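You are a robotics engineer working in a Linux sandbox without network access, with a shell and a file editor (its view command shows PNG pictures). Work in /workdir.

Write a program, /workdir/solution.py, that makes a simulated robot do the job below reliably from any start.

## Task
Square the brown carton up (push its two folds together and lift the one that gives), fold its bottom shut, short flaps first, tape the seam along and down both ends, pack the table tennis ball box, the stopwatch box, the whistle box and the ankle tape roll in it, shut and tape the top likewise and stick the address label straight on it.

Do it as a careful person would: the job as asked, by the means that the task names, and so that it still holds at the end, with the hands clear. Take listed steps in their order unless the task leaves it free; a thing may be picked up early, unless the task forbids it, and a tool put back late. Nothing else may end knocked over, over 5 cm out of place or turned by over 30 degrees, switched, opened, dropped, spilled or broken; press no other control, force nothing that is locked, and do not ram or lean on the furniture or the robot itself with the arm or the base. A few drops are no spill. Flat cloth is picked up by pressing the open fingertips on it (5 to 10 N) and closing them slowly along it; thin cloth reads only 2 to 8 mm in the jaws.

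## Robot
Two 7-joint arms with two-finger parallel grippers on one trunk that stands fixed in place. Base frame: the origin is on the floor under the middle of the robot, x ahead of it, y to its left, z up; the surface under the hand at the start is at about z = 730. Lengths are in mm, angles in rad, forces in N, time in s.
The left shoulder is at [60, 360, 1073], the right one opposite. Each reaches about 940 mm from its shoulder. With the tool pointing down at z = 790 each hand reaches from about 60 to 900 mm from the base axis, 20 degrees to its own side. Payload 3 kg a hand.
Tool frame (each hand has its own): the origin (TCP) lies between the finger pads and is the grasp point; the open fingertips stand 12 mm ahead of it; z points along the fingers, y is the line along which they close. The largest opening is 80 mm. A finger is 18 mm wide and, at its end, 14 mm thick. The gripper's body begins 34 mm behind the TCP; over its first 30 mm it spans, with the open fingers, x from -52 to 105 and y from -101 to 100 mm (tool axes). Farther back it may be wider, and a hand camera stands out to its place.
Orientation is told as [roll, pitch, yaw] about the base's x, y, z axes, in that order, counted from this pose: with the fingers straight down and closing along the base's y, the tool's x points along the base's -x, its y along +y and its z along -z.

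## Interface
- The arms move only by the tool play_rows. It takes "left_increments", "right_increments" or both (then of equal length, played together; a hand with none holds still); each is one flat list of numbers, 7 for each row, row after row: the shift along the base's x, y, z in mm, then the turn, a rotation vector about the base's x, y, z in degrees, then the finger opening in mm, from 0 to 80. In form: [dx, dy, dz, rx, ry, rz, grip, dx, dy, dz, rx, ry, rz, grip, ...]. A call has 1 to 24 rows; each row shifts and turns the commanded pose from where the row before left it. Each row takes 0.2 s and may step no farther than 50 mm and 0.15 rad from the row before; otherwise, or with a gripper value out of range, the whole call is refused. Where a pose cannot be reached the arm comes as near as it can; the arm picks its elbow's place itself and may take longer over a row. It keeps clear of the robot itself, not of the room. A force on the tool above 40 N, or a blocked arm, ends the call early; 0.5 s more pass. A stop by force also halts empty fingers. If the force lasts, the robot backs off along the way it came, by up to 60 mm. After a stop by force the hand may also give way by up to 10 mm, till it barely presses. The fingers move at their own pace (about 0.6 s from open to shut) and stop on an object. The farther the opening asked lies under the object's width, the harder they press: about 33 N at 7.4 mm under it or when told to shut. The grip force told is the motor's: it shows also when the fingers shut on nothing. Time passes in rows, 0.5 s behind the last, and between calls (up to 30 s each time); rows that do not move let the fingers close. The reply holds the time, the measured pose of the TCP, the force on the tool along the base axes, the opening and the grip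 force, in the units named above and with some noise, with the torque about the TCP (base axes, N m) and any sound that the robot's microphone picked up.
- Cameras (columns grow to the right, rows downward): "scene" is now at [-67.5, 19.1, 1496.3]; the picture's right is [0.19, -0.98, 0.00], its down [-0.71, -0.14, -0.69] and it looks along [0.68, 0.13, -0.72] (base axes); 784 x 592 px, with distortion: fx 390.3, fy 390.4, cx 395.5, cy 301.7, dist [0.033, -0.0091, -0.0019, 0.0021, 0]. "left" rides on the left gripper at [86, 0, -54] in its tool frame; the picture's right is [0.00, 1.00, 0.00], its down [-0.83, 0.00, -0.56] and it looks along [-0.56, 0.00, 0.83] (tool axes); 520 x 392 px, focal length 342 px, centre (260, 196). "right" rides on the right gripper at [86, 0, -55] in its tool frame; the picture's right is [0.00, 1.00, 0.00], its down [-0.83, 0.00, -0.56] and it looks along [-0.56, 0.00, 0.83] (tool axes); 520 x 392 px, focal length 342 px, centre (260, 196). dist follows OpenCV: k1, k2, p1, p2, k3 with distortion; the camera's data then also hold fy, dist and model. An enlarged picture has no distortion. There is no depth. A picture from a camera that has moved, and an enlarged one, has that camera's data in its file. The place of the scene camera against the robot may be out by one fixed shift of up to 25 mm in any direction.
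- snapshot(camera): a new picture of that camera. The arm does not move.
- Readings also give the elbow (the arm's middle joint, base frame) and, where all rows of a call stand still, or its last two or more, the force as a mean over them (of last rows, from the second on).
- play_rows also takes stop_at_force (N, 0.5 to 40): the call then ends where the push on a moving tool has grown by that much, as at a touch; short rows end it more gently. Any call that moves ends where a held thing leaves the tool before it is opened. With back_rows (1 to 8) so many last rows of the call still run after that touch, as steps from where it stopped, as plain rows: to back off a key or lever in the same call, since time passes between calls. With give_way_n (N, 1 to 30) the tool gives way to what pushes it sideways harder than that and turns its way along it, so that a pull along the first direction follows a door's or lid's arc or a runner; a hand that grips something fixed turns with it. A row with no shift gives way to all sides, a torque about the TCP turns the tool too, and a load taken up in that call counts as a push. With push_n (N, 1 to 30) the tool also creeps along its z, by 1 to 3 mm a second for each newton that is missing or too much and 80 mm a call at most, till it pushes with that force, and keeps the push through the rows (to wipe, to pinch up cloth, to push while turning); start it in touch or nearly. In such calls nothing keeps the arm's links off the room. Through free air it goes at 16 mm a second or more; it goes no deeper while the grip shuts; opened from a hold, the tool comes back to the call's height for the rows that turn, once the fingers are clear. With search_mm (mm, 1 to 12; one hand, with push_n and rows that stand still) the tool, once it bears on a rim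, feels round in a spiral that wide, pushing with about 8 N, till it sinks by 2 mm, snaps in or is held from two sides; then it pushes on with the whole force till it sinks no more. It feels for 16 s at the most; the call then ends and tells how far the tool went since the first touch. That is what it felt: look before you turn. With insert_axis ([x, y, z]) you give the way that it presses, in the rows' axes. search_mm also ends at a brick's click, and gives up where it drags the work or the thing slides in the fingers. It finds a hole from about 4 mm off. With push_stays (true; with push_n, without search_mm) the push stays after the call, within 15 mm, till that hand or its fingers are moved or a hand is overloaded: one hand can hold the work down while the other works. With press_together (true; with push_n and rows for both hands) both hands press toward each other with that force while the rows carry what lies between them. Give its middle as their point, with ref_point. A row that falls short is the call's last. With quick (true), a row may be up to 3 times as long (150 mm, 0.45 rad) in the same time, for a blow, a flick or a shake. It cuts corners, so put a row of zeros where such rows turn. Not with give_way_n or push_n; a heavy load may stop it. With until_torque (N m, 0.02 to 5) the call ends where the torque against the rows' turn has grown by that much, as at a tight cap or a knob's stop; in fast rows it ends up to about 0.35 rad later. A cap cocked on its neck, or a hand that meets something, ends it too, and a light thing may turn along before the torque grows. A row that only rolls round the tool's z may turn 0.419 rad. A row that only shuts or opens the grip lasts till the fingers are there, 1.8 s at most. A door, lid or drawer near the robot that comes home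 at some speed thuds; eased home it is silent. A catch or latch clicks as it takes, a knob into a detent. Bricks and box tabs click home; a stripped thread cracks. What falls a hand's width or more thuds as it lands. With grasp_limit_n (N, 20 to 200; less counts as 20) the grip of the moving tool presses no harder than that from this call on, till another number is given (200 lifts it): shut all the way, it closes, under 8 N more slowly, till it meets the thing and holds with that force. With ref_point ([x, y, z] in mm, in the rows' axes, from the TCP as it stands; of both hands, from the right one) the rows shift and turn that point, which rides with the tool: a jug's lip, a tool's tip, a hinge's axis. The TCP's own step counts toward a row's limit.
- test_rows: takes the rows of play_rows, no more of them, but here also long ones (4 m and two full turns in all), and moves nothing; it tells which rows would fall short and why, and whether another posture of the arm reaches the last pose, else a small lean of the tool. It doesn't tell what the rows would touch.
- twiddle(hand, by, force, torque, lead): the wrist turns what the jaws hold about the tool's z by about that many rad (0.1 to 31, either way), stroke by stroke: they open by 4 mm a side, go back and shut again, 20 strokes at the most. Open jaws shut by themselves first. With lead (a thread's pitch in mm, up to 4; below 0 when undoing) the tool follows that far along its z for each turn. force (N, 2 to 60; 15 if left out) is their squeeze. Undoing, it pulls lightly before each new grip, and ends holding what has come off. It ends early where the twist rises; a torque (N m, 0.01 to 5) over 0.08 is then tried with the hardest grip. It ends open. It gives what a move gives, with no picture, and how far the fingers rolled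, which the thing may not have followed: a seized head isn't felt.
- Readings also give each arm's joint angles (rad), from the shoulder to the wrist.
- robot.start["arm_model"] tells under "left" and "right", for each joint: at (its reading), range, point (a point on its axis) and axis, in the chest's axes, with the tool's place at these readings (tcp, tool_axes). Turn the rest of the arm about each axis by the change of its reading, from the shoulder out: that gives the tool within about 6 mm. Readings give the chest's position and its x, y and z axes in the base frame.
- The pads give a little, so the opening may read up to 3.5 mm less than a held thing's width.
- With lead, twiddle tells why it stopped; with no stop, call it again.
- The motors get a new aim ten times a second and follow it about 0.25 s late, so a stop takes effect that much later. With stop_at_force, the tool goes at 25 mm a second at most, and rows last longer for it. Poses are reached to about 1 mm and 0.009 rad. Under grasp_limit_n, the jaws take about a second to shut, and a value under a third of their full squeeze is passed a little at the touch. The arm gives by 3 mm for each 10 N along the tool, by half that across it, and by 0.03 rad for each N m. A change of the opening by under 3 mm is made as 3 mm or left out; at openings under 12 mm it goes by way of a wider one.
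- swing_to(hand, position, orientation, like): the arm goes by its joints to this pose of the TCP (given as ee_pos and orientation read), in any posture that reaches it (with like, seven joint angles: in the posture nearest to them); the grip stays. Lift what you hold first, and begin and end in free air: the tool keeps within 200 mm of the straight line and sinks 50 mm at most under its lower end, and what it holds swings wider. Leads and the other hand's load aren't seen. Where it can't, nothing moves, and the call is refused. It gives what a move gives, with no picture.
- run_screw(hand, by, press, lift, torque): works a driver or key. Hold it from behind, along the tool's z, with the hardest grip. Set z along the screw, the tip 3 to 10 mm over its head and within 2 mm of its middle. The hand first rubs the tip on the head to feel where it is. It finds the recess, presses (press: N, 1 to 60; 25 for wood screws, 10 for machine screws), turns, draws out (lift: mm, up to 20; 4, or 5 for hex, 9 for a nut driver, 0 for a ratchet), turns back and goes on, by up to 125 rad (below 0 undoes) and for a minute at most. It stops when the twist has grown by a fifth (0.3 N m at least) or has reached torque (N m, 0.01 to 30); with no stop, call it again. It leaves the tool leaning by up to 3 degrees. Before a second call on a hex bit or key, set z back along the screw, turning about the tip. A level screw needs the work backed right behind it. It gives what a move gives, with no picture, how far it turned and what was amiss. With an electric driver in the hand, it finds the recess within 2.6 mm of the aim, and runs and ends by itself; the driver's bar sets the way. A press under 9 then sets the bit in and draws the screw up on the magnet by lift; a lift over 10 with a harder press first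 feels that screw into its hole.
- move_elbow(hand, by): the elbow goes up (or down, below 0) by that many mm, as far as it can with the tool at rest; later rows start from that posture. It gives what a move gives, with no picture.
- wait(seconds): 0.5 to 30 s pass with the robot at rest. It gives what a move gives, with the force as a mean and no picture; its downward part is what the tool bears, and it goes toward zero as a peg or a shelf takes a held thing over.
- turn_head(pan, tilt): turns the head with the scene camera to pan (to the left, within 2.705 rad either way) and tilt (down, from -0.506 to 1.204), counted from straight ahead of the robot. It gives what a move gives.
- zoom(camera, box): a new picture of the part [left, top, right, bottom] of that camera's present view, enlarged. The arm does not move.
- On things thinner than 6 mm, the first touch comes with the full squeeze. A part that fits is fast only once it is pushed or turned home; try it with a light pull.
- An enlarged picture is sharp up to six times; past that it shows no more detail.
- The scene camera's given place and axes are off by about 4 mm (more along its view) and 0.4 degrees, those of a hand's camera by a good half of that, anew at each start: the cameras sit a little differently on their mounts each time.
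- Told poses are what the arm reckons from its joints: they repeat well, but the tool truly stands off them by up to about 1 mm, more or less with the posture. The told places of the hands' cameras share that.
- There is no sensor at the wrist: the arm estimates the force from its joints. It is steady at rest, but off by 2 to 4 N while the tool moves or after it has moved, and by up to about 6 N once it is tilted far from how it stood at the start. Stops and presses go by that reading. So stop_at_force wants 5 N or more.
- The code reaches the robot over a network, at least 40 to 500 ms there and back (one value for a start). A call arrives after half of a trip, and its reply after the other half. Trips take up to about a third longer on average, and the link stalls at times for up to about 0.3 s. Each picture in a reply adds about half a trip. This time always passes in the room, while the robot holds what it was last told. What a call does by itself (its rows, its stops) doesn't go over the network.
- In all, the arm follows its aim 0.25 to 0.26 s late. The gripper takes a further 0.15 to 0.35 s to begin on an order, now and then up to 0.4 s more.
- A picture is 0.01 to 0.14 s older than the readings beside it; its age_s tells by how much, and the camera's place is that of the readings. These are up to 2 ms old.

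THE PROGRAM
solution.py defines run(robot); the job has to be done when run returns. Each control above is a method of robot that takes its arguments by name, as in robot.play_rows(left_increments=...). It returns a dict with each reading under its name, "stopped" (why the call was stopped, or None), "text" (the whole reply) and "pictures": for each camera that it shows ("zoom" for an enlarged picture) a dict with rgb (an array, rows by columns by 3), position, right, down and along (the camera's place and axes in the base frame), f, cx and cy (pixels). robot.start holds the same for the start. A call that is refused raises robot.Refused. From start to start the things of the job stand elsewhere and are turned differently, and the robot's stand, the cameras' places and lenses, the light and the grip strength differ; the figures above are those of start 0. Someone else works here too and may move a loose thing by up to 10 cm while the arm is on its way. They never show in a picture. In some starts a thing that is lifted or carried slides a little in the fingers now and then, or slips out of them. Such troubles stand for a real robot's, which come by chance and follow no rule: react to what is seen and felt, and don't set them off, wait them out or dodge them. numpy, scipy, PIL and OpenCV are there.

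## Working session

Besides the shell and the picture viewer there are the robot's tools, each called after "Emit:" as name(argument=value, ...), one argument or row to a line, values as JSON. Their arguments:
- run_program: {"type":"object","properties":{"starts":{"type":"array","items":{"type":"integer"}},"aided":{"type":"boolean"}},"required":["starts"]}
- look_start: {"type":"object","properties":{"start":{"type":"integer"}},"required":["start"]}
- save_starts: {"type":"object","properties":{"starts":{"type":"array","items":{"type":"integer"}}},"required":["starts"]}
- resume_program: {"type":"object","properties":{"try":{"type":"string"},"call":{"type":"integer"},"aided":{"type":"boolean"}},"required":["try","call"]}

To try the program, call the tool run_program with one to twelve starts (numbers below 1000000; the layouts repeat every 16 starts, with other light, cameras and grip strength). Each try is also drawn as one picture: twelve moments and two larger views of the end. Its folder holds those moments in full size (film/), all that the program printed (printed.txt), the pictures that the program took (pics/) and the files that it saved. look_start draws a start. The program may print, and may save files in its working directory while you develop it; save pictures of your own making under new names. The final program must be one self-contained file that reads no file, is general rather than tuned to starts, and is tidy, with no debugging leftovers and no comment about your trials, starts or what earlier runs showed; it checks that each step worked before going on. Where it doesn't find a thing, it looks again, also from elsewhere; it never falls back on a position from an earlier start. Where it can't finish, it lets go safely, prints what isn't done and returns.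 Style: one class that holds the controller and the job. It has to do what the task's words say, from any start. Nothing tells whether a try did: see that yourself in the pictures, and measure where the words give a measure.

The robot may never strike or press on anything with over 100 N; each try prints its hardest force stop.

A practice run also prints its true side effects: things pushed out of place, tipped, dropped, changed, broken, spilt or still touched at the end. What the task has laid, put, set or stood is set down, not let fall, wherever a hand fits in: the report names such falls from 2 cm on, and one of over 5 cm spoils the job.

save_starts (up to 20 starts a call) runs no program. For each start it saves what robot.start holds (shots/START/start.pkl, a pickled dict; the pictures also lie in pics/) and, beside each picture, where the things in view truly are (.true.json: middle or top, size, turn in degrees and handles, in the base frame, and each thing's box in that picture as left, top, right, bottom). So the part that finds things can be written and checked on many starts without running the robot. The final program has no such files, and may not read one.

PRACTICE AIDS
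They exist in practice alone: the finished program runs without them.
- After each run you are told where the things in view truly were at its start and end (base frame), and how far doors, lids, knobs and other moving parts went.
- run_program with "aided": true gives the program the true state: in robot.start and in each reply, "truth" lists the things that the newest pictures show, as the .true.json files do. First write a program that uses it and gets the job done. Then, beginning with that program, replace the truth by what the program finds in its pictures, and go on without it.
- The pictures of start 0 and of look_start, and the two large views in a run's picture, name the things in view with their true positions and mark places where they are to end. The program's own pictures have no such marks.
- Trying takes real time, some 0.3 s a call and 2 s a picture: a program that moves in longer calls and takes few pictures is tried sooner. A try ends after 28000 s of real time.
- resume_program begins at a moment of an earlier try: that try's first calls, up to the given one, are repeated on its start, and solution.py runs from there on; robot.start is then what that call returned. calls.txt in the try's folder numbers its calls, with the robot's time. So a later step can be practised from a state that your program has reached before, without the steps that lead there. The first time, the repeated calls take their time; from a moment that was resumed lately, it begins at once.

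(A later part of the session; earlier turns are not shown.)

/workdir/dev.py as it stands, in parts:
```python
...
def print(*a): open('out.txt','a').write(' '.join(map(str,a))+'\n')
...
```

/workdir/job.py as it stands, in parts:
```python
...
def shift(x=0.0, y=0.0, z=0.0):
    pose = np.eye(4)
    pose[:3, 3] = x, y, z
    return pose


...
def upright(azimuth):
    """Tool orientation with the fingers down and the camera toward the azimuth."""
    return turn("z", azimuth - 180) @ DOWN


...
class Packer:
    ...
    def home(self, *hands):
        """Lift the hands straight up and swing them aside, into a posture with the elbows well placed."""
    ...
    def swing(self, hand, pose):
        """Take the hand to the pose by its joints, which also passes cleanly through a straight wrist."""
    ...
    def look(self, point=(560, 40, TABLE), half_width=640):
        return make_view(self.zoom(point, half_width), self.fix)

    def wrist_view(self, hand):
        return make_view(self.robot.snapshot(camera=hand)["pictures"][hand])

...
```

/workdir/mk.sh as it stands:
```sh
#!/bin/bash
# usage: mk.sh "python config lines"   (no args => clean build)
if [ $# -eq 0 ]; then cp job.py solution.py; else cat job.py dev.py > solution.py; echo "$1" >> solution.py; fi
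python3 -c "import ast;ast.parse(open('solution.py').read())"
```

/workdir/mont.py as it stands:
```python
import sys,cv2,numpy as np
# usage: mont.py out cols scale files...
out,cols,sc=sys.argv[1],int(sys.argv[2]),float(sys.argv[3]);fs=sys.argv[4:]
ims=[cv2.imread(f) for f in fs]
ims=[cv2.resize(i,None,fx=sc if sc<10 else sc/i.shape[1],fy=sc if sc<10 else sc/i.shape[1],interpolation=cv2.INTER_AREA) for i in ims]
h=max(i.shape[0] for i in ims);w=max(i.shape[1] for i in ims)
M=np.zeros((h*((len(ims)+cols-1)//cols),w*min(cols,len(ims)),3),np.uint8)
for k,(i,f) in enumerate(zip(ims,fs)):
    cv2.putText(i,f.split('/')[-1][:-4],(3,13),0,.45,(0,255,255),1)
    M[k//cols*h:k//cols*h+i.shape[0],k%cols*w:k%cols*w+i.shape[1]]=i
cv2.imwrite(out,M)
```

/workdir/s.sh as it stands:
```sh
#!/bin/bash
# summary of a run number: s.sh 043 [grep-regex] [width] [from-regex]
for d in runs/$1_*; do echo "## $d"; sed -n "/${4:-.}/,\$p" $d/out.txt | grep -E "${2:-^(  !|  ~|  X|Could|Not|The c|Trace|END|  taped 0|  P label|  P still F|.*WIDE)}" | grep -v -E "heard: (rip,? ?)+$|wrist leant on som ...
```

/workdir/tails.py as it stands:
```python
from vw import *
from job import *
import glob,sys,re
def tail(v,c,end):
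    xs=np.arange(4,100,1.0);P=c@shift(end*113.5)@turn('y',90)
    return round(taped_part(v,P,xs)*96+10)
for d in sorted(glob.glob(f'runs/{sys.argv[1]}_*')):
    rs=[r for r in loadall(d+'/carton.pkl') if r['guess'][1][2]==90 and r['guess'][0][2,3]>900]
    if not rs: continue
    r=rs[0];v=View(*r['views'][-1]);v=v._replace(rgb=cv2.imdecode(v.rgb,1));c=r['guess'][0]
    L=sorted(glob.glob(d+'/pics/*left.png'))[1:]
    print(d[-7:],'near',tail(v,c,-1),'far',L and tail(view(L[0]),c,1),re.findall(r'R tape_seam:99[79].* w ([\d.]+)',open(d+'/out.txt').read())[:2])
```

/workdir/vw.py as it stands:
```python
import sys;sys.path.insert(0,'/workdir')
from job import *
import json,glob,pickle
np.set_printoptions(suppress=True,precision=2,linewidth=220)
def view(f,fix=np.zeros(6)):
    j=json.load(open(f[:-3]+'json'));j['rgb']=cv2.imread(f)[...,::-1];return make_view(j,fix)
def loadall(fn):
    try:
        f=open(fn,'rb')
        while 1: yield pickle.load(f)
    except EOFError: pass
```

Emit:
run_program(
  starts=[101,106,110,111,112,113,114,115],
  aided=true,
)

```text
start 101: the program ran to its end; ended at 947 s after 417 calls; force stops 0; side effects: none; picture: runs/074_start101/film.png
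truly, at the start (base frame, mm): table tennis ball box middle [633.0, 260.0, 761.0], turned -90.0 degrees; brown carton inside top [563.0, 5.0, 813.0], turned -90.0 degrees; stopwatch box middle [553.0, 215.0, 755.0], turned -90.0 degrees; whistle box middle [558.0, 325.0, 754.0], turned -90.0 degrees; ankle tape roll middle [484.0, 295.0, 759.0], turned -90.0 degrees; address label middle [747.0, 245.0, 805.0], turned -90.0 degrees; brown carton back bottom flap middle [517.0, -155.0, 741.0], turned to 0.0 degrees (shut 90.0, open 0.0); brown carton front bottom flap middle [517.0, 5.0, 732.0], turned to 0.0 degrees (shut 90.0, open 0.0); brown carton left bottom flap middle [521.0, 35.0, 738.0], turned to 0.0 degrees (shut 90.0, open 0.0); brown carton back wall middle [608.0, -155.0, 741.0], turned to 178.0 degrees (shut 90.0, open 0.0); brown carton left wall middle [608.0, 35.0, 738.0], turned to 2.0 degrees (shut 90.0, open 0.0); blue plug middle [713.0, 436.0, 737.0], turned 90.0 degrees; yellow plug middle [713.0, 464.0, 737.0], turned 90.0 degrees; blue plug middle [713.0, 404.0, 737.0], turned 90.0 degrees; yellow plug middle [713.0, 496.0, 737.0], turned 90.0 degrees; gear board middle [558.0, 260.0, 735.0], turned -90.0 degrees
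truly, at the end (base frame, mm): brown carton middle [552.0, 26.0, 782.0], turned 22.0 degrees; address label middle [567.0, -15.0, 836.0], turned -69.0 degrees; brown carton left top flap middle [516.0, -77.0, 829.0], turned to 89.9 degrees (shut 90.0, open 0.0); red tape gun middle [613.0, -384.0, 769.0], turned 1.0 degrees; gear board middle [558.0, 260.0, 735.0], turned -90.0 degrees; brown carton back top flap middle [597.0, -88.0, 833.0], turned to 90.2 degrees (shut 90.0, open 0.0); brown carton left wall middle [478.0, -92.0, 782.0], turned to 90.1 degrees (shut 90.0, open 0.0); tape gun board middle [618.0, -390.0, 735.0], turned -90.0 degrees; brown carton back wall middle [612.0, -126.0, 782.0], turned to 89.9 degrees (shut 90.0, open 0.0); brown carton front top flap middle [567.0, -12.0, 833.0], turned to 90.2 degrees (shut 90.0, open 0.0); brown carton left bottom flap middle [516.0, -77.0, 735.0], turned to 89.7 degrees (shut 90.0, open 0.0); brown carton right top flap middle [648.0, -23.0, 829.0], turned to 89.9 degrees (shut 90.0, open 0.0); blue plug middle [713.0, 404.0, 737.0], turned 90.0 degrees; blue plug middle [713.0, 436.0, 737.0], turned 90.0 degrees
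truly, parts that move: brown carton back bottom flap turns from 90 (shut) to 0 (open) degrees: 0 at the start, -4.8 to 90.3 on the way, 90 at the end; brown carton front bottom flap turns from 90 (shut) to 0 (open) degrees: 0 at the start, -0.8 to 90.3 on the way, 90 at the end; brown carton left bottom flap turns from 90 (shut) to 0 (open) degrees: 0 at the start, 0 to 122 on the way, 89.7 at the end; brown carton back wall turns from 90 (shut) to 0 (open) degrees: 178 at the start, 45 to 178 on the way, 89.9 at the end; brown carton left wall turns from 90 (shut) to 0 (open) degrees: 2 at the start, 2 to 135 on the way, 90.1 at the end; brown carton back top flap turns from 90 (shut) to 0 (open) degrees: 0 at the start, -9.9 to 90.3 on the way, 90.2 at the end; brown carton front top flap turns from 90 (shut) to 0 (open) degrees: 0 at the start, -2.8 to 90.3 on the way, 90.2 at the end; brown carton left top flap turns from 90 (shut) to 0 (open) degrees: 0 at the start, -0.9 to 118.4 on the way, 89.9 at the end

start 106: the program ran to its end; ended at 710 s after 388 calls; force stops 0; side effects: none; picture: runs/074_start106/film.png
truly, at the start (base frame, mm): brown carton middle [700.0, 93.0, 732.0], turned -103.0 degrees; table tennis ball box middle [608.0, 467.0, 761.0], turned -4.0 degrees; brown carton inside top [657.0, 102.0, 813.0], turned -103.0 degrees; stopwatch box middle [648.0, 384.0, 755.0], turned -4.0 degrees; whistle box middle [538.0, 397.0, 754.0], turned -4.0 degrees; ankle tape roll middle [563.0, 321.0, 759.0], turned -4.0 degrees; address label middle [797.0, 303.0, 805.0], turned -68.0 degrees; brown carton back bottom flap middle [576.0, -43.0, 741.0], turned to 0.0 degrees (shut 90.0, open 0.0); brown carton right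 bottom flap middle [573.0, -74.0, 735.0], turned to -0.0 degrees (shut 90.0, open 0.0); brown carton back wall middle [665.0, -63.0, 741.0], turned to 178.0 degrees (shut 90.0, open 0.0); gear board middle [603.0, 392.0, 735.0], turned -4.0 degrees; brown carton front bottom flap middle [611.0, 113.0, 732.0], turned to 0.0 degrees (shut 90.0, open 0.0); brown carton left bottom flap middle [621.0, 141.0, 738.0], turned to 0.0 degrees (shut 90.0, open 0.0); brown carton back top flap middle [754.0, -83.0, 741.0], turned to 0.0 degrees (shut 90.0, open 0.0); brown carton left wall middle [707.0, 122.0, 738.0], turned to 2.0 degrees (shut 90.0, open 0.0); brown carton front top flap middle [789.0, 73.0, 732.0], turned to 0.0 degrees (shut 90.0, open 0.0)
truly, at the end (base frame, mm): brown carton middle [552.0, 50.0, 782.0], turned 22.0 degrees; table tennis ball box middle [500.0, -60.0, 758.0], turned -69.0 degrees; brown carton inside top [582.0, -26.0, 738.0], turned 22.0 degrees; stopwatch box middle [661.0, -3.0, 752.0], turned -66.0 degrees; whistle box middle [587.0, -51.0, 747.0], turned -70.0 degrees; ankle tape roll middle [586.0, -34.0, 780.0], turned 37.0 degrees; address label middle [797.0, 303.0, 805.0], turned -68.0 degrees; brown carton back top flap middle [600.0, -73.0, 859.0], turned to 50.4 degrees (shut 90.0, open 0.0); brown carton left top flap middle [515.0, -52.0, 831.0], turned to 87.2 degrees (shut 90.0, open 0.0); gear board middle [603.0, 392.0, 735.0], turned -4.0 degrees; brown carton front top flap middle [563.0, 21.0, 859.0], turned to 50.6 degrees (shut 90.0, open 0.0); brown carton left wall middle [478.0, -67.0, 782.0], turned to 90.0 degrees (shut 90.0, open 0.0); brown carton back wall middle [612.0, -102.0, 782.0], turned to 90.0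 degrees (shut 90.0, open 0.0); tape gun board middle [669.0, -383.0, 735.0], turned -81.0 degrees; brown carton left bottom flap middle [516.0, -52.0, 735.0], turned to 89.7 degrees (shut 90.0, open 0.0)
truly, parts that move: brown carton back bottom flap turns from 90 (shut) to 0 (open) degrees: 0 at the start, -4.7 to 90.3 on the way, 90 at the end; brown carton right bottom flap turns from 90 (shut) to 0 (open) degrees: -0 at the start, -0 to 121.8 on the way, 89.7 at the end; brown carton back wall turns from 90 (shut) to 0 (open) degrees: 178 at the start, 45 to 178 on the way, 90 at the end; brown carton front bottom flap turns from 90 (shut) to 0 (open) degrees: 0 at the start, -0.8 to 90.3 on the way, 90 at the end; brown carton left bottom flap turns from 90 (shut) to 0 (open) degrees: 0 at the start, 0 to 121.8 on the way, 89.7 at the end; brown carton back top flap turns from 90 (shut) to 0 (open) degrees: 0 at the start, -9.8 to 90.3 on the way, 50.4 at the end; brown carton left wall turns from 90 (shut) to 0 (open) degrees: 2 at the start, 2 to 135 on the way, 90 at the end; brown carton front top flap turns from 90 (shut) to 0 (open) degrees: 0 at the start, -3.2 to 90.3 on the way, 50.6 at the end

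start 110: the program ran to its end; ended at 901 s after 417 calls; force stops 0; side effects: none; picture: runs/074_start110/film.png
truly, at the start (base frame, mm): brown carton middle [630.0, 143.0, 732.0], turned -82.0 degrees; table tennis ball box middle [587.0, 327.0, 761.0], turned -179.0 degrees; brown carton inside top [586.0, 136.0, 813.0], turned -82.0 degrees; stopwatch box middle [540.0, 406.0, 755.0], turned -179.0 degrees; whistle box middle [650.0, 404.0, 754.0], turned -179.0 degrees; ankle tape roll middle [618.0, 477.0, 759.0], turned -179.0 degrees; address label middle [771.0, 297.0, 805.0], turned -66.0 degrees; brown carton back bottom flap middle [563.0, -29.0, 741.0], turned to 0.0 degrees (shut 90.0, open 0.0); brown carton back wall middle [654.0, -15.0, 741.0], turned to 178.0 degrees (shut 90.0, open 0.0); brown carton front bottom flap middle [540.0, 130.0, 732.0], turned to 0.0 degrees (shut 90.0, open 0.0); brown carton left bottom flap middle [540.0, 160.0, 738.0], turned to 0.0 degrees (shut 90.0, open 0.0); gear board middle [585.0, 402.0, 735.0], turned -179.0 degrees; brown carton back top flap middle [744.0, -2.0, 741.0], turned to 0.0 degrees (shut 90.0, open 0.0); brown carton left wall middle [626.0, 173.0, 738.0], turned to 2.0 degrees (shut 90.0, open 0.0); brown carton front top flap middle [721.0, 156.0, 732.0], turned to 0.0 degrees (shut 90.0, open 0.0); brown carton left top flap middle [713.0, 185.0, 738.0], turned to 0.0 degrees (shut 90.0, open 0.0)
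truly, at the end (base frame, mm): brown carton middle [551.0, 49.0, 782.0], turned 21.0 degrees; address label middle [566.0, 8.0, 835.0], turned -69.0 degrees; gear board middle [585.0, 402.0, 735.0], turned -179.0 degrees; brown carton left top flap middle [513.0, -53.0, 829.0], turned to 90.0 degrees (shut 90.0, open 0.0); brown carton back top flap middle [594.0, -66.0, 833.0], turned to 90.2 degrees (shut 90.0, open 0.0); red tape gun middle [667.0, -363.0, 769.0], turned -9.0 degrees; brown carton left wall middle [475.0, -68.0, 782.0], turned to 90.0 degrees (shut 90.0, open 0.0); brown carton back wall middle [609.0, -104.0, 782.0], turned to 90.0 degrees (shut 90.0, open 0.0); tape gun board middle [671.0, -369.0, 735.0], turned -99.0 degrees; brown carton front top flap middle [565.0, 11.0, 833.0], turned to 90.3 degrees (shut 90.0, open 0.0); brown carton left bottom flap middle [513.0, -53.0, 735.0], turned to 89.7 degrees (shut 90.0, open 0.0)
truly, parts that move: brown carton back bottom flap turns from 90 (shut) to 0 (open) degrees: 0 at the start, -4 to 90.3 on the way, 90 at the end; brown carton back wall turns from 90 (shut) to 0 (open) degrees: 178 at the start, 45 to 178 on the way, 90 at the end; brown carton front bottom flap turns from 90 (shut) to 0 (open) degrees: 0 at the start, -1.2 to 90.3 on the way, 90 at the end; brown carton left bottom flap turns from 90 (shut) to 0 (open) degrees: 0 at the start, 0 to 122.3 on the way, 89.7 at the end; brown carton back top flap turns from 90 (shut) to 0 (open) degrees: 0 at the start, -10.5 to 90.3 on the way, 90.2 at the end; brown carton left wall turns from 90 (shut) to 0 (open) degrees: 2 at the start, 2 to 135 on the way, 90 at the end; brown carton front top flap turns from 90 (shut) to 0 (open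) degrees: 0 at the start, -3.3 to 90.3 on the way, 90.3 at the end; brown carton left top flap turns from 90 (shut) to 0 (open) degrees: 0 at the start, -0.9 to 116.6 on the way, 90 at the end

start 111: the program ran to its end; ended at 992 s after 470 calls; force stops 0; side effects: none; picture: runs/074_start111/film.png
truly, at the start (base frame, mm): brown carton middle [458.0, 56.0, 732.0], turned -90.0 degrees; table tennis ball box middle [465.0, 288.0, 761.0], turned -90.0 degrees; brown carton inside top [414.0, 56.0, 813.0], turned -90.0 degrees; stopwatch box middle [385.0, 243.0, 755.0], turned -90.0 degrees; whistle box middle [390.0, 353.0, 754.0], turned -90.0 degrees; ankle tape roll middle [316.0, 322.0, 759.0], turned -90.0 degrees; address label middle [608.0, 295.0, 805.0], turned -75.0 degrees; brown carton back wall middle [458.0, -104.0, 741.0], turned to 178.0 degrees (shut 90.0, open 0.0); brown carton back top flap middle [549.0, -104.0, 741.0], turned to 0.0 degrees (shut 90.0, open 0.0); brown carton back bottom flap middle [367.0, -104.0, 741.0], turned to 0.0 degrees (shut 90.0, open 0.0); brown carton left wall middle [458.0, 86.0, 738.0], turned to 2.0 degrees (shut 90.0, open 0.0); blue plug middle [563.0, 454.0, 737.0], turned 90.0 degrees; brown carton front top flap middle [550.0, 55.0, 732.0], turned to 0.0 degrees (shut 90.0, open 0.0); brown carton left top flap middle [546.0, 86.0, 738.0], turned to 0.0 degrees (shut 90.0, open 0.0); blue plug middle [563.0, 486.0, 737.0], turned 90.0 degrees; gear board middle [390.0, 288.0, 735.0], turned -90.0 degrees
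truly, at the end (base frame, mm): brown carton middle [517.0, 46.0, 782.0], turned 27.0 degrees; table tennis ball box middle [477.0, -69.0, 758.0], turned -62.0 degrees; address label middle [536.0, 6.0, 835.0], turned -63.0 degrees; red tape gun middle [472.0, -316.0, 769.0], turned 1.0 degrees; tape gun board middle [476.0, -322.0, 735.0], turned -90.0 degrees; gear board middle [387.0, 308.0, 735.0], turned -88.0 degrees; brown carton left top flap middle [491.0, -59.0, 829.0], turned to 90.0 degrees (shut 90.0, open 0.0); label feeder middle [633.0, 302.0, 767.0], turned -75.0 degrees; brown carton back top flap middle [572.0, -64.0, 833.0], turned to 90.2 degrees (shut 90.0, open 0.0); blue plug middle [563.0, 454.0, 737.0], turned 90.0 degrees; brown carton left wall middle [454.0, -78.0, 782.0], turned to 90.1 degrees (shut 90.0, open 0.0); blue plug middle [563.0, 486.0, 737.0], turned 90.0 degrees; brown carton back wall middle [591.0, -100.0, 782.0], turned to 89.9 degrees (shut 90.0, open 0.0); yellow plug middle [563.0, 514.0, 737.0], turned 90.0 degrees; brown carton front top flap middle [536.0, 10.0, 833.0], turned to 90.3 degrees (shut 90.0, open 0.0); yellow plug middle [563.0, 546.0, 737.0], turned 90.0 degrees
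truly, parts that move: brown carton back wall turns from 90 (shut) to 0 (open) degrees: 178 at the start, 45 to 178 on the way, 89.9 at the end; brown carton back top flap turns from 90 (shut) to 0 (open) degrees: 0 at the start, -10.3 to 90.3 on the way, 90.2 at the end; brown carton back bottom flap turns from 90 (shut) to 0 (open) degrees: 0 at the start, -4.4 to 90.3 on the way, 90 at the end; brown carton left wall turns from 90 (shut) to 0 (open) degrees: 2 at the start, 2 to 135 on the way, 90.1 at the end; brown carton front top flap turns from 90 (shut) to 0 (open) degrees: 0 at the start, -2.8 to 90.3 on the way, 90.3 at the end; brown carton left top flap turns from 90 (shut) to 0 (open) degrees: 0 at the start, -1.5 to 116.6 on the way, 90 at the end; brown carton front bottom flap turns from 90 (shut) to 0 (open) degrees: 0 at the start, -1.2 to 90.3 on the way, 90 at the end; brown carton left bottom flap turns from 90 (shut) to 0 (open) degrees: 0 at the start, 0 to 122.1 on the way, 89.7 at the end

start 112: the program ran to its end; ended at 918 s after 466 calls; force stops 0; side effects: none; picture: runs/074_start112/film.png
truly, at the start (base frame, mm): table tennis ball box middle [531.0, 422.0, 761.0], turned 3.0 degrees; brown carton inside top [525.0, 24.0, 813.0], turned -92.0 degrees; stopwatch box middle [580.0, 344.0, 755.0], turned 3.0 degrees; whistle box middle [470.0, 344.0, 754.0], turned 3.0 degrees; ankle tape roll middle [504.0, 271.0, 759.0], turned 3.0 degrees; address label middle [732.0, 255.0, 805.0], turned -88.0 degrees; gear board middle [535.0, 347.0, 735.0], turned 3.0 degrees; blue plug middle [713.0, 404.0, 737.0], turned 90.0 degrees; blue plug middle [713.0, 436.0, 737.0], turned 90.0 degrees; yellow plug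 middle [713.0, 464.0, 737.0], turned 90.0 degrees; yellow plug middle [713.0, 496.0, 737.0], turned 90.0 degrees; red plug middle [713.0, 524.0, 737.0], turned 90.0 degrees; red plug middle [713.0, 556.0, 737.0], turned 90.0 degrees; brown carton left wall middle [570.0, 53.0, 738.0], turned to 2.0 degrees (shut 90.0, open 0.0); brown carton left bottom flap middle [483.0, 55.0, 738.0], turned to 0.0 degrees (shut 90.0, open 0.0); brown carton front bottom flap middle [478.0, 25.0, 732.0], turned to 0.0 degrees (shut 90.0, open 0.0)
truly, at the end (base frame, mm): brown carton middle [551.0, 49.0, 782.0], turned 21.0 degrees; address label middle [563.0, 8.0, 835.0], turned -69.0 degrees; gear board middle [535.0, 347.0, 735.0], turned 3.0 degrees; red tape gun middle [609.0, -351.0, 769.0], turned 3.0 degrees; brown carton left top flap middle [515.0, -53.0, 829.0], turned to 89.9 degrees (shut 90.0, open 0.0); tape gun board middle [614.0, -357.0, 735.0], turned -87.0 degrees; brown carton back top flap middle [596.0, -65.0, 833.0], turned to 90.2 degrees (shut 90.0, open 0.0); brown carton left wall middle [477.0, -68.0, 782.0], turned to 90.0 degrees (shut 90.0, open 0.0); brown carton back wall middle [611.0, -103.0, 782.0], turned to 90.0 degrees (shut 90.0, open 0.0); brown carton front top flap middle [566.0, 11.0, 833.0], turned to 90.2 degrees (shut 90.0, open 0.0); blue plug middle [713.0, 404.0, 737.0], turned 90.0 degrees; brown carton left bottom flap middle [515.0, -53.0, 735.0], turned to 89.7 degrees (shut 90.0, open 0.0); blue plug middle [713.0, 436.0, 737.0], turned 90.0 degrees
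truly, parts that move: brown carton left wall turns from 90 (shut) to 0 (open) degrees: 2 at the start, 2 to 135 on the way, 90 at the end; brown carton left bottom flap turns from 90 (shut) to 0 (open) degrees: 0 at the start, 0 to 122.5 on the way, 89.7 at the end; brown carton front bottom flap turns from 90 (shut) to 0 (open) degrees: 0 at the start, -0.7 to 90.3 on the way, 90 at the end; brown carton back wall turns from 90 (shut) to 0 (open) degrees: 178 at the start, 45 to 178 on the way, 90 at the end; brown carton back bottom flap turns from 90 (shut) to 0 (open) degrees: 0 at the start, -4.4 to 90.3 on the way, 90 at the end; brown carton left top flap turns from 90 (shut) to 0 (open) degrees: 0 at the start, -0.9 to 117.1 on the way, 89.9 at the end; brown carton front top flap turns from 90 (shut) to 0 (open) degrees: 0 at the start, -2.4 to 90.3 on the way, 90.2 at the end; brown carton right bottom flap turns from 90 (shut) to 0 (open) degrees: -0 at the start, -0 to 122.4 on the way, 89.7 at the end

start 113: the program ran to its end; ended at 891 s after 436 calls; force stops 0; side effects: none; picture: runs/074_start113/film.png
truly, at the start (base frame, mm): brown carton middle [658.0, 55.0, 732.0], turned -90.0 degrees; table tennis ball box middle [514.0, 315.0, 761.0], turned 95.0 degrees; brown carton inside top [613.0, 55.0, 813.0], turned -90.0 degrees; stopwatch box middle [590.0, 366.0, 755.0], turned 95.0 degrees; whistle box middle [595.0, 256.0, 754.0], turned 95.0 degrees; ankle tape roll middle [666.0, 293.0, 759.0], turned 95.0 degrees; address label middle [797.0, 295.0, 805.0], turned -90.0 degrees; brown carton back wall middle [658.0, -105.0, 741.0], turned to 178.0 degrees (shut 90.0, open 0.0); brown carton back bottom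 flap middle [567.0, -105.0, 741.0], turned to 0.0 degrees (shut 90.0, open 0.0); brown carton right bottom flap middle [571.0, -135.0, 735.0], turned to -0.0 degrees (shut 90.0, open 0.0); gear board middle [589.0, 321.0, 735.0], turned 95.0 degrees; brown carton back top flap middle [749.0, -105.0, 741.0], turned to 0.0 degrees (shut 90.0, open 0.0); red tape gun middle [662.0, -334.0, 769.0], turned 0.0 degrees; tape gun board middle [668.0, -340.0, 735.0], turned -90.0 degrees; brown carton left bottom flap middle [571.0, 85.0, 738.0], turned to 0.0 degrees (shut 90.0, open 0.0); brown carton front bottom flap middle [567.0, 55.0, 732.0], turned to 0.0 degrees (shut 90.0, open 0.0)
truly, at the end (base frame, mm): brown carton middle [548.0, 49.0, 782.0], turned 21.0 degrees; address label middle [565.0, 7.0, 835.0], turned -68.0 degrees; gear board middle [589.0, 321.0, 735.0], turned 95.0 degrees; brown carton left top flap middle [512.0, -53.0, 829.0], turned to 90.0 degrees (shut 90.0, open 0.0); brown carton back top flap middle [593.0, -66.0, 833.0], turned to 90.2 degrees (shut 90.0, open 0.0); red tape gun middle [663.0, -335.0, 769.0], turned 1.0 degrees; brown carton left wall middle [474.0, -68.0, 782.0], turned to 90.1 degrees (shut 90.0, open 0.0); brown carton back wall middle [607.0, -103.0, 782.0], turned to 89.9 degrees (shut 90.0, open 0.0); tape gun board middle [668.0, -340.0, 735.0], turned -90.0 degrees; brown carton front top flap middle [563.0, 11.0, 833.0], turned to 90.3 degrees (shut 90.0, open 0.0); brown carton left bottom flap middle [512.0, -53.0, 735.0], turned to 89.7 degrees (shut 90.0, open 0.0)
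truly, parts that move: brown carton back wall turns from 90 (shut) to 0 (open) degrees: 178 at the start, 45 to 178 on the way, 89.9 at the end; brown carton back bottom flap turns from 90 (shut) to 0 (open) degrees: 0 at the start, -4.9 to 90.3 on the way, 90 at the end; brown carton right bottom flap turns from 90 (shut) to 0 (open) degrees: -0 at the start, -0 to 122 on the way, 89.7 at the end; brown carton back top flap turns from 90 (shut) to 0 (open) degrees: 0 at the start, -9.8 to 90.3 on the way, 90.2 at the end; brown carton left bottom flap turns from 90 (shut) to 0 (open) degrees: 0 at the start, 0 to 123.2 on the way, 89.7 at the end; brown carton front bottom flap turns from 90 (shut) to 0 (open) degrees: 0 at the start, -0.8 to 90.3 on the way, 90 at the end; brown carton left wall turns from 90 (shut) to 0 (open) degrees: 2 at the start, 2 to 135 on the way, 90.1 at the end; brown carton left top flap turns from 90 (shut) to 0 (open) degrees: 0 at the start, -1.4 to 115.8 on the way, 90 at the end

start 114: the program ran to its end; ended at 886 s after 435 calls; force stops 0; side effects: none; picture: runs/074_start114/film.png
truly, at the start (base frame, mm): brown carton middle [566.0, -68.0, 732.0], turned 17.0 degrees; table tennis ball box middle [549.0, 274.0, 761.0], turned -175.0 degrees; brown carton inside top [579.0, -111.0, 813.0], turned 17.0 degrees; stopwatch box middle [498.0, 350.0, 755.0], turned -175.0 degrees; whistle box middle [608.0, 355.0, 754.0], turned -175.0 degrees; ankle tape roll middle [571.0, 426.0, 759.0], turned -175.0 degrees; address label middle [735.0, 213.0, 805.0], turned -68.0 degrees; brown carton left wall middle [537.0, -77.0, 738.0], turned to 2.0 degrees (shut 90.0, open 0.0); brown carton left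 bottom flap middle [563.0, -161.0, 738.0], turned to 0.0 degrees (shut 90.0, open 0.0); brown carton front bottom flap middle [593.0, -156.0, 732.0], turned to 0.0 degrees (shut 90.0, open 0.0); gear board middle [543.0, 349.0, 735.0], turned -175.0 degrees; brown carton left top flap middle [511.0, 6.0, 738.0], turned to 0.0 degrees (shut 90.0, open 0.0); brown carton front top flap middle [539.0, 19.0, 732.0], turned to 0.0 degrees (shut 90.0, open 0.0); brown carton back wall middle [719.0, -21.0, 741.0], turned to 178.0 degrees (shut 90.0, open 0.0); brown carton back bottom flap middle [746.0, -108.0, 741.0], turned to 0.0 degrees (shut 90.0, open 0.0); brown carton back top flap middle [692.0, 66.0, 741.0], turned to 0.0 degrees (shut 90.0, open 0.0)
truly, at the end (base frame, mm): brown carton middle [553.0, 50.0, 782.0], turned 21.0 degrees; address label middle [565.0, 10.0, 835.0], turned -70.0 degrees; gear board middle [543.0, 349.0, 735.0], turned -175.0 degrees; red tape gun middle [619.0, -356.0, 769.0], turned -8.0 degrees; brown carton left top flap middle [515.0, -52.0, 829.0], turned to 89.9 degrees (shut 90.0, open 0.0); tape gun board middle [623.0, -362.0, 735.0], turned -98.0 degrees; brown carton back top flap middle [595.0, -65.0, 833.0], turned to 90.2 degrees (shut 90.0, open 0.0); brown carton left wall middle [476.0, -66.0, 782.0], turned to 90.1 degrees (shut 90.0, open 0.0); brown carton back wall middle [610.0, -103.0, 782.0], turned to 89.9 degrees (shut 90.0, open 0.0); brown carton front top flap middle [567.0, 12.0, 833.0], turned to 90.2 degrees (shut 90.0, open 0.0); blue plug middle [713.0, 404.0, 737.0], turned 90.0 degrees; brown carton left bottom flap middle [515.0, -52.0, 735.0], turned to 89.7 degrees (shut 90.0, open 0.0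); blue plug middle [713.0, 436.0, 737.0], turned 90.0 degrees
truly, parts that move: brown carton left wall turns from 90 (shut) to 0 (open) degrees: 2 at the start, 2 to 135 on the way, 90.1 at the end; brown carton left bottom flap turns from 90 (shut) to 0 (open) degrees: 0 at the start, 0 to 122.5 on the way, 89.7 at the end; brown carton front bottom flap turns from 90 (shut) to 0 (open) degrees: 0 at the start, -0.2 to 90.3 on the way, 90 at the end; brown carton left top flap turns from 90 (shut) to 0 (open) degrees: 0 at the start, -1.1 to 116.1 on the way, 89.9 at the end; brown carton front top flap turns from 90 (shut) to 0 (open) degrees: 0 at the start, -2.4 to 90.3 on the way, 90.2 at the end; brown carton back wall turns from 90 (shut) to 0 (open) degrees: 178 at the start, 45 to 178 on the way, 89.9 at the end; brown carton back bottom flap turns from 90 (shut) to 0 (open) degrees: 0 at the start, -4.7 to 90.3 on the way, 90 at the end; brown carton back top flap turns from 90 (shut) to 0 (open) degrees: 0 at the start, -10.3 to 90.3 on the way, 90.2 at the end

start 115: the program ran to its end; ended at 688 s after 361 calls; force stops 0; side effects: none; picture: runs/074_start115/film.png
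truly, at the start (base frame, mm): brown carton middle [573.0, 62.0, 732.0], turned -75.0 degrees; table tennis ball box middle [614.0, 326.0, 761.0], turned -86.0 degrees; brown carton inside top [530.0, 51.0, 813.0], turned -75.0 degrees; stopwatch box middle [537.0, 276.0, 755.0], turned -86.0 degrees; whistle box middle [535.0, 386.0, 754.0], turned -86.0 degrees; ankle tape roll middle [463.0, 352.0, 759.0], turned -86.0 degrees; address label middle [736.0, 272.0, 805.0], turned -108.0 degrees; brown carton back top flap middle [702.0, -69.0, 741.0], turned to 0.0 degrees (shut 90.0, open 0.0); brown carton back wall middle [614.0, -92.0, 741.0], turned to 178.0 degrees (shut 90.0, open 0.0); brown carton front top flap middle [661.0, 86.0, 732.0], turned to 0.0 degrees (shut 90.0, open 0.0); brown carton left top flap middle [650.0, 114.0, 738.0], turned to 0.0 degrees (shut 90.0, open 0.0); brown carton left wall middle [565.0, 91.0, 738.0], turned to 2.0 degrees (shut 90.0, open 0.0); brown carton back bottom flap middle [525.0, -116.0, 741.0], turned to 0.0 degrees (shut 90.0, open 0.0); brown carton front bottom flap middle [485.0, 39.0, 732.0], turned to 0.0 degrees (shut 90.0, open 0.0); brown carton left bottom flap middle [481.0, 69.0, 738.0], turned to 0.0 degrees (shut 90.0, open 0.0); gear board middle [539.0, 322.0, 735.0], turned -86.0 degrees
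truly, at the end (base frame, mm): brown carton middle [552.0, 50.0, 782.0], turned 21.0 degrees; table tennis ball box middle [499.0, -58.0, 758.0], turned -68.0 degrees; brown carton inside top [581.0, -26.0, 738.0], turned 21.0 degrees; stopwatch box middle [665.0, -10.0, 752.0], turned -69.0 degrees; whistle box middle [586.0, -53.0, 747.0], turned -69.0 degrees; ankle tape roll middle [585.0, -35.0, 780.0], turned -46.0 degrees; address label middle [736.0, 272.0, 805.0], turned -108.0 degrees; gear board middle [539.0, 322.0, 735.0], turned -86.0 degrees; brown carton back top flap middle [599.0, -74.0, 859.0], turned to 50.4 degrees (shut 90.0, open 0.0); brown carton left top flap middle [515.0, -52.0, 831.0], turned to 87.4 degrees (shut 90.0, open 0.0); tape gun board middle [622.0, -364.0, 735.0], turned -87.0 degrees; brown carton front top flap middle [564.0, 21.0, 859.0], turned to 50.7 degrees (shut 90.0, open 0.0); brown carton left wall middle [477.0, -67.0, 782.0], turned to 90.2 degrees (shut 90.0, open 0.0); brown carton back wall middle [610.0, -103.0, 782.0], turned to 89.8 degrees (shut 90.0, open 0.0); brown carton left bottom flap middle [515.0, -52.0, 735.0], turned to 89.7 degrees (shut 90.0, open 0.0)
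truly, parts that move: brown carton back top flap turns from 90 (shut) to 0 (open) degrees: 0 at the start, -10.1 to 90.3 on the way, 50.4 at the end; brown carton back wall turns from 90 (shut) to 0 (open) degrees: 178 at the start, 45 to 178 on the way, 89.8 at the end; brown carton front top flap turns from 90 (shut) to 0 (open) degrees: 0 at the start, -2.5 to 90.3 on the way, 50.7 at the end; brown carton left top flap turns from 90 (shut) to 0 (open) degrees: 0 at the start, -1.4 to 115.7 on the way, 87.4 at the end; brown carton left wall turns from 90 (shut) to 0 (open) degrees: 2 at the start, 2 to 135 on the way, 90.2 at the end; brown carton back bottom flap turns from 90 (shut) to 0 (open) degrees: 0 at the start, -4.3 to 90.3 on the way, 90 at the end; brown carton front bottom flap turns from 90 (shut) to 0 (open) degrees: 0 at the start, -0.1 to 90.3 on the way, 90 at the end; brown carton left bottom flap turns from 90 (shut) to 0 (open) degrees: 0 at the start, 0 to 122.5 on the way, 89.7 at the end
```

```bash
cd /workdir && ./s.sh 074 | head -60; for s in 106 115; do grep -B4 -A2 -m1 -E "^  ! .*right hand.*left the tool" runs/074_start$s/out.txt | cut -c1-150; done; python3 tails.py 074; python3 mont.py v/m.png 2 700 $(ls runs/074_start106/pics/*zoom.png | tail -1) $(ls runs/074_start115/pics/*zoom.png | tail -1)
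```

```text
## runs/074_start101
P label 0.86 (-1.4,38.1,-0.7)
The carton is packed, taped and labelled.
END t945.0 real1043
## runs/074_start106
~ c204 stopwatch box moved (-15,53,0) t 0
P still False 39.6
~ c251 whistle box moved (-6,1,1) t 0
! c367 heard: thud | stopped in row 17 (right hand): the held thing left the tool
X move:524 < move:1432 < tape_seam:1049
Could not tape the top: stopped in row 17 (right hand): the held thing left the tool; the commanded pose is now the measured one
X find_gun:696 < take_gun:994 < tape_seam:1045
Could not tape the top: the tape gun is not to be seen
X find_gun:696 < take_gun:994 < tape_seam:1045
Could not tape the top: the tape gun is not to be seen
X find_gun:696 < take_gun:994 < tape_seam:1045
Could not tape the top: the tape gun is not to be seen
Not done: tape the top, lay the label on, press the label down
END t709.5 real775
## runs/074_start110
P label 0.86 (-0.2,38.4,-0.3)
The carton is packed, taped and labelled.
END t899.8 real1000
## runs/074_start111
~ c47 table tennis ball box moved (-3,22,0) t 0
~ c47 stopwatch box moved (-2,20,0) t 0
~ c47 whistle box moved (-5,20,0) t 0
~ c47 ankle tape roll moved (-4,19,0) t 0
~ c49 red tape gun moved (4,-18,0) t 0
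~ c49 tape gun board moved (4,-18,0) t 0
~ c51 gear board moved (-3,20,0) t 0
~ c302 ankle tape roll moved (19,0,1) t 0
P label 0.85 (-1.4,38.3,-0.8)
The carton is packed, taped and labelled.
END t990.4 real1090
## runs/074_start112
! c213 heard: thud | stopped in row 6 (left hand): the held thing left the tool
X move:524 < move:1432 < take:1188 < pack:1207
Could not pack the stopwatch box: stopped in row 6 (left hand): the held thing left the tool; the commanded pose is now the measured one
~ c269 whistle box moved (-15,-8,0) t 0
! c270 stopped in row 1 (left hand): the held thing left the tool
X move:524 < move:1432 < take:1188 < pack:1207
Could not pack the whistle box: stopped in row 1 (left hand): the held thing left the tool; the commanded pose is now the measured one
P label 0.86 (-3.7,39.9,-0.7)
The carton is packed, taped and labelled.
END t917.0 real1048
## runs/074_start113
P still False 62.0
P label 0.86 (-0.1,37.0,0.1)
The carton is packed, taped and labelled.
END t889.6 real1004
## runs/074_start114
P label 0.86 (-2.5,40.2,-0.1)
The carton is packed, taped and labelled.
END t884.9 real1012
## runs/074_start115
! c340 heard: thud | stopped in row 17 (right hand): the held thing left the tool
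X move:524 < move:1432 < tape_seam:1049
Could not tape the top: stopped in row 17 (right hand): the held thing left the tool; the commanded pose is now the measured one
X find_gun:696 < take_gun:994 < tape_seam:1045
  P carton c364 s0.53 (583,-26,21) err (0.2,-0.5,-0.2) shear 0.0/0.4 [62, 62, 42, 44] 
  T (583,-26,829,21) t 90 ankl(1,-9,761)y-75t0 btf=43 ftf=42 ltf=87 stop(82,-7,737)y2t0 tabl(-88,-0,737)y-1t0 whis(-4,-25,733)y-2t0
    L hold_long_flaps:1019 c365 (529,-48,915) e (0.1,1.1,0.3) F (-0,-1,2) w 80.0 ey 279 q (0.2,0.4,0.5,2.1,-1.0,0.5,1.4) 
    L hold_long_flaps:1020 c366 (528,-49,849) e (-0.4,-0.1,8.2) F (-2,1,19) w 32.2 ey 262 q (0.3,0.5,0.4,2.1,-1.2,0.4,1.6) 
  ! c367 heard: thud | stopped in row 17 (right hand): the held thing left the tool; cp is now the measured one
    R tape_seam:1049 c367 (691,-124,1052) e (0.0,0.0,0.0) F (-0,3,2) w 0.0 ey -362 q (-0.1,0.6,0.2,1.5,1.1,1.6,0.8) 
  X move:524 < move:1432 < tape_seam:1049
  P carton c337 s0.53 (581,-27,21) err (-0.5,-0.8,-0.1) shear 0.0/0.6 [60, 62, 42, 44] 
  T (582,-26,829,21) t 90 ankl(0,-9,761)y23t0 btf=43 ftf=42 ltf=87 stop(84,-15,737)y0t0 tabl(-88,1,737)y1t0 whis(-5,-26,733)y-1t0
    L hold_long_flaps:1019 c338 (527,-50,916) e (0.3,0.3,1.0) F (-0,0,-1) w 79.7 ey 279 q (0.2,0.4,0.5,2.1,-1.0,0.5,1.4) 
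    L hold_long_flaps:1020 c339 (527,-50,848) e (0.9,0.0,7.1) F (-1,2,14) w 31.6 ey 259 q (0.3,0.5,0.4,2.1,-1.2,0.4,1.6) 
  ! c340 heard: thud | stopped in row 17 (right hand): the held thing left the tool; cp is now the measured one
    R tape_seam:1049 c340 (692,-100,1051) e (0.0,0.0,0.0) F (5,-1,-4) w 0.0 ey -354 q (-0.0,0.6,0.2,1.5,1.1,1.5,0.8) 
  X move:524 < move:1432 < tape_seam:1049
tart101 near 64 far 63 []
tart106 near 63 far 59 []
tart110 near 64 far 64 []
tart111 near 63 far 65 []
tart112 near 62 far 59 []
tart113 near 63 far 60 []
tart114 near 65 far 56 []
tart115 near 63 far 60 []
```

View /workdir/v/m.png

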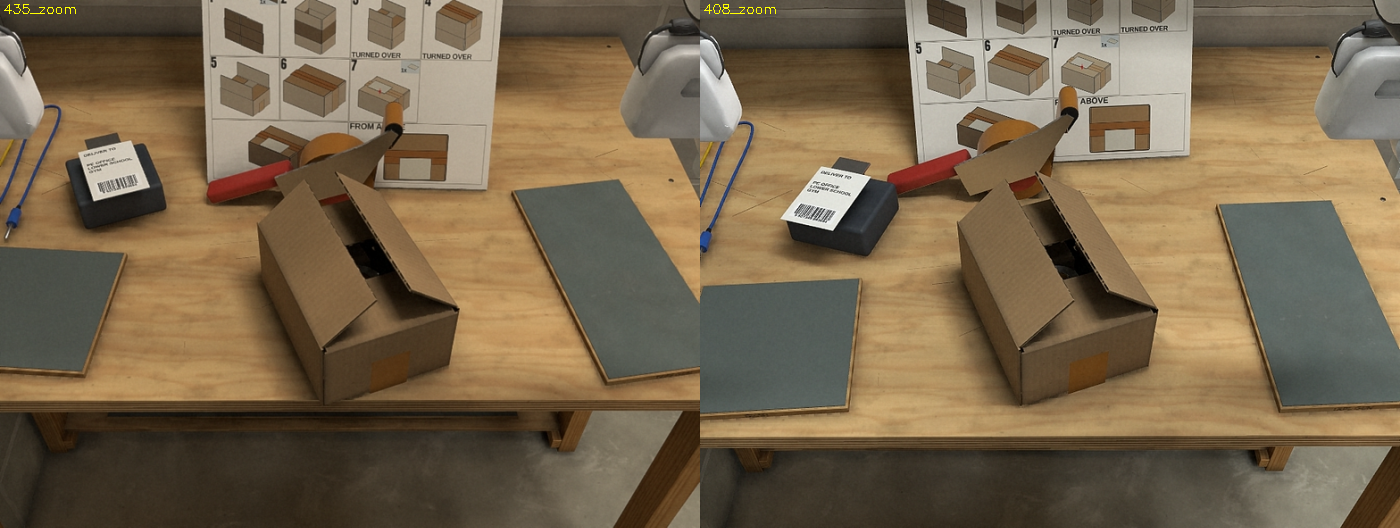

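```bash
cd /workdir && grep -A8 -m1 -E "^Could not tape" runs/074_start115/out.txt | cut -c1-120;  grep -A8 -m1 -E "^Could not tape" runs/074_start106/out.txt | cut -c1-120 | tail -3; cat > x2.py <<'E'
def main(s):
    s.look()
    def T():
        for n,t in s.robot.now.items():
            if 'gun' in n or 'leaflet' in n or 'feeder' in n: print('  G',t)
    T();s.look((790,100,770),220);T()
    for pose in (shift(740,60,1010)@upright(-90),shift(760,130,960)@upright(180)):
        s.swing('right',pose);s.wrist_view('right');T()
    s.home()
AT=('074_start115',346)
E
./mk.sh "$(cat x2.py)"
```

```text
Could not tape the top: stopped in row 17 (right hand): the held thing left the tool; the commanded pose is now the meas
    R let_go:636 c342 (692,-100,1051) e (-0.3,0.0,0.0) F (5,-1,-4) w 20.0 ey -354 q (-0.0,0.6,0.2,1.5,1.1,1.5,0.8) 
    L let_go:636 c344 (527,-50,851) e (0.8,0.1,9.4) F (-0,-1,6) w 31.6 ey 260 q (0.3,0.5,0.4,2.1,-1.2,0.4,1.6) 
    L home:585 c345 (528,-50,1056) e (1.1,0.0,6.4) F (0,-2,-1) w 31.9 ey 297 q (0.1,0.1,0.6,2.1,-0.5,0.7,1.0) 
== tape the top c346 t677.4 real732
  P tape gun None s0.53 err 
  X find_gun:696 < take_gun:994 < tape_seam:1045
  T (581,-26,829,21) t 90 ankl(1,-9,761)y23t0 btf=50 ftf=51 ltf=87 stop(84,-15,737)y0t0 tabl(-88,-0,737)y1t0 whis(-5,-27
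Could not tape the top: the tape gun is not to be seen
  X find_gun:696 < take_gun:994 < tape_seam:1045
  T (582,-26,829,22) t 90 ankl(1,-9,761)y-75t0 btf=50 ftf=51 ltf=87 stop(82,-8,737)y2t0 tabl(-89,-1,737)y-1t0 whis(-5,-2
Could not tape the top: the tape gun is not to be seen
```

```bash
cd /workdir && sed -i "s/for pose in (.*/for pose in (shift(740,60,1010)@upright(90),shift(770,110,940)@upright(180)):/; s/s.swing('right',pose);s.wrist_view('right')/s.swing('left',pose);s.wrist_view('left')/" x2.py && ./mk.sh "$(cat x2.py)"
```

```text
(no output)
```

Emit:
resume_program(
  try="074_start115",
  call=346,
  aided=true,
)

```text
start 115: the program ran to its end; ended at 689 s after 8 calls; force stops 0; side effects: none; picture: runs/075_start115/film.png
truly, at the start (base frame, mm): brown carton middle [573.0, 62.0, 732.0], turned -75.0 degrees; table tennis ball box middle [614.0, 326.0, 761.0], turned -86.0 degrees; brown carton inside top [530.0, 51.0, 813.0], turned -75.0 degrees; stopwatch box middle [537.0, 276.0, 755.0], turned -86.0 degrees; whistle box middle [535.0, 386.0, 754.0], turned -86.0 degrees; ankle tape roll middle [463.0, 352.0, 759.0], turned -86.0 degrees; address label middle [736.0, 272.0, 805.0], turned -108.0 degrees; brown carton back top flap middle [702.0, -69.0, 741.0], turned to 0.0 degrees (shut 90.0, open 0.0); brown carton back wall middle [614.0, -92.0, 741.0], turned to 178.0 degrees (shut 90.0, open 0.0); brown carton front top flap middle [661.0, 86.0, 732.0], turned to 0.0 degrees (shut 90.0, open 0.0); brown carton left top flap middle [650.0, 114.0, 738.0], turned to 0.0 degrees (shut 90.0, open 0.0); brown carton left wall middle [565.0, 91.0, 738.0], turned to 2.0 degrees (shut 90.0, open 0.0); brown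 carton back bottom flap middle [525.0, -116.0, 741.0], turned to 0.0 degrees (shut 90.0, open 0.0); brown carton front bottom flap middle [485.0, 39.0, 732.0], turned to 0.0 degrees (shut 90.0, open 0.0); brown carton left bottom flap middle [481.0, 69.0, 738.0], turned to 0.0 degrees (shut 90.0, open 0.0); gear board middle [539.0, 322.0, 735.0], turned -86.0 degrees
truly, at the end (base frame, mm): brown carton middle [552.0, 50.0, 782.0], turned 21.0 degrees; stopwatch box middle [665.0, -10.0, 752.0], turned -69.0 degrees; ankle tape roll middle [585.0, -35.0, 780.0], turned -46.0 degrees; address label middle [736.0, 272.0, 805.0], turned -108.0 degrees; gear board middle [539.0, 322.0, 735.0], turned -86.0 degrees; brown carton back top flap middle [599.0, -74.0, 859.0], turned to 50.4 degrees (shut 90.0, open 0.0); brown carton left top flap middle [515.0, -52.0, 831.0], turned to 87.4 degrees (shut 90.0, open 0.0); tape gun board middle [622.0, -364.0, 735.0], turned -87.0 degrees; brown carton front top flap middle [564.0, 21.0, 859.0], turned to 50.7 degrees (shut 90.0, open 0.0); brown carton left wall middle [477.0, -67.0, 782.0], turned to 90.2 degrees (shut 90.0, open 0.0); brown carton back wall middle [610.0, -103.0, 782.0], turned to 89.8 degrees (shut 90.0, open 0.0)
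truly, parts that move: brown carton back top flap turns from 90 (shut) to 0 (open) degrees: 0 at the start, -10.1 to 90.3 on the way, 50.4 at the end; brown carton back wall turns from 90 (shut) to 0 (open) degrees: 178 at the start, 45 to 178 on the way, 89.8 at the end; brown carton front top flap turns from 90 (shut) to 0 (open) degrees: 0 at the start, -2.5 to 90.3 on the way, 50.7 at the end; brown carton left top flap turns from 90 (shut) to 0 (open) degrees: 0 at the start, -1.4 to 115.7 on the way, 87.4 at the end; brown carton left wall turns from 90 (shut) to 0 (open) degrees: 2 at the start, 2 to 135 on the way, 90.2 at the end; brown carton back bottom flap turns from 90 (shut) to 0 (open) degrees: 0 at the start, -4.3 to 90.3 on the way, 90 at the end; brown carton front bottom flap turns from 90 (shut) to 0 (open) degrees: 0 at the start, -0.1 to 90.3 on the way, 90 at the end; brown carton left bottom flap turns from 90 (shut) to 0 (open) degrees: 0 at the start, 0 to 122.5 on the way, 89.7 at the end
```

```bash
cd /workdir && grep -E "^  G|Trace|Error" runs/075_start115/out.txt | sort -u | cut -c1-330 | head -8; ls runs/075_start115/pics/*.png; P=runs/075_start115/pics; python3 mont.py v/m.png 2 784 $(ls $P/*zoom.png | tail -1) $(ls $P/*left.png | tail -2) $(ls runs/074_start115/pics/*right.png | tail -1)
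```

```text
  G {'name': 'carton leaflet', 'centre': [998.0, -32.0, 863.0], 'size': [420.0, 193.0, 265.0], 'yaw': -86.0, 'tilt': 0, 'foot_top_z': [730.0, 995.0]}
  G {'name': 'label feeder', 'centre': [761.0, 264.0, 767.0], 'size': [120.0, 118.0, 75.0], 'yaw': -108.0, 'tilt': 0, 'foot_top_z': [730.0, 805.0]}
  G {'name': 'red tape gun', 'centre': [841.0, 61.0, 779.0], 'size': [307.0, 125.0, 58.0], 'yaw': -89.0, 'tilt': 90, 'foot_top_z': [666.0, 893.0], 'handles': [[839.0, 154.0, 762.0]]}
  G {'name': 'tape gun board', 'centre': [622.0, -364.0, 735.0], 'size': [170.0, 360.0, 10.0], 'yaw': -87.0, 'tilt': 0, 'foot_top_z': [730.0, 740.0]}
runs/075_start115/pics/396_zoom.png
runs/075_start115/pics/397_zoom.png
runs/075_start115/pics/399_left.png
runs/075_start115/pics/401_left.png
```

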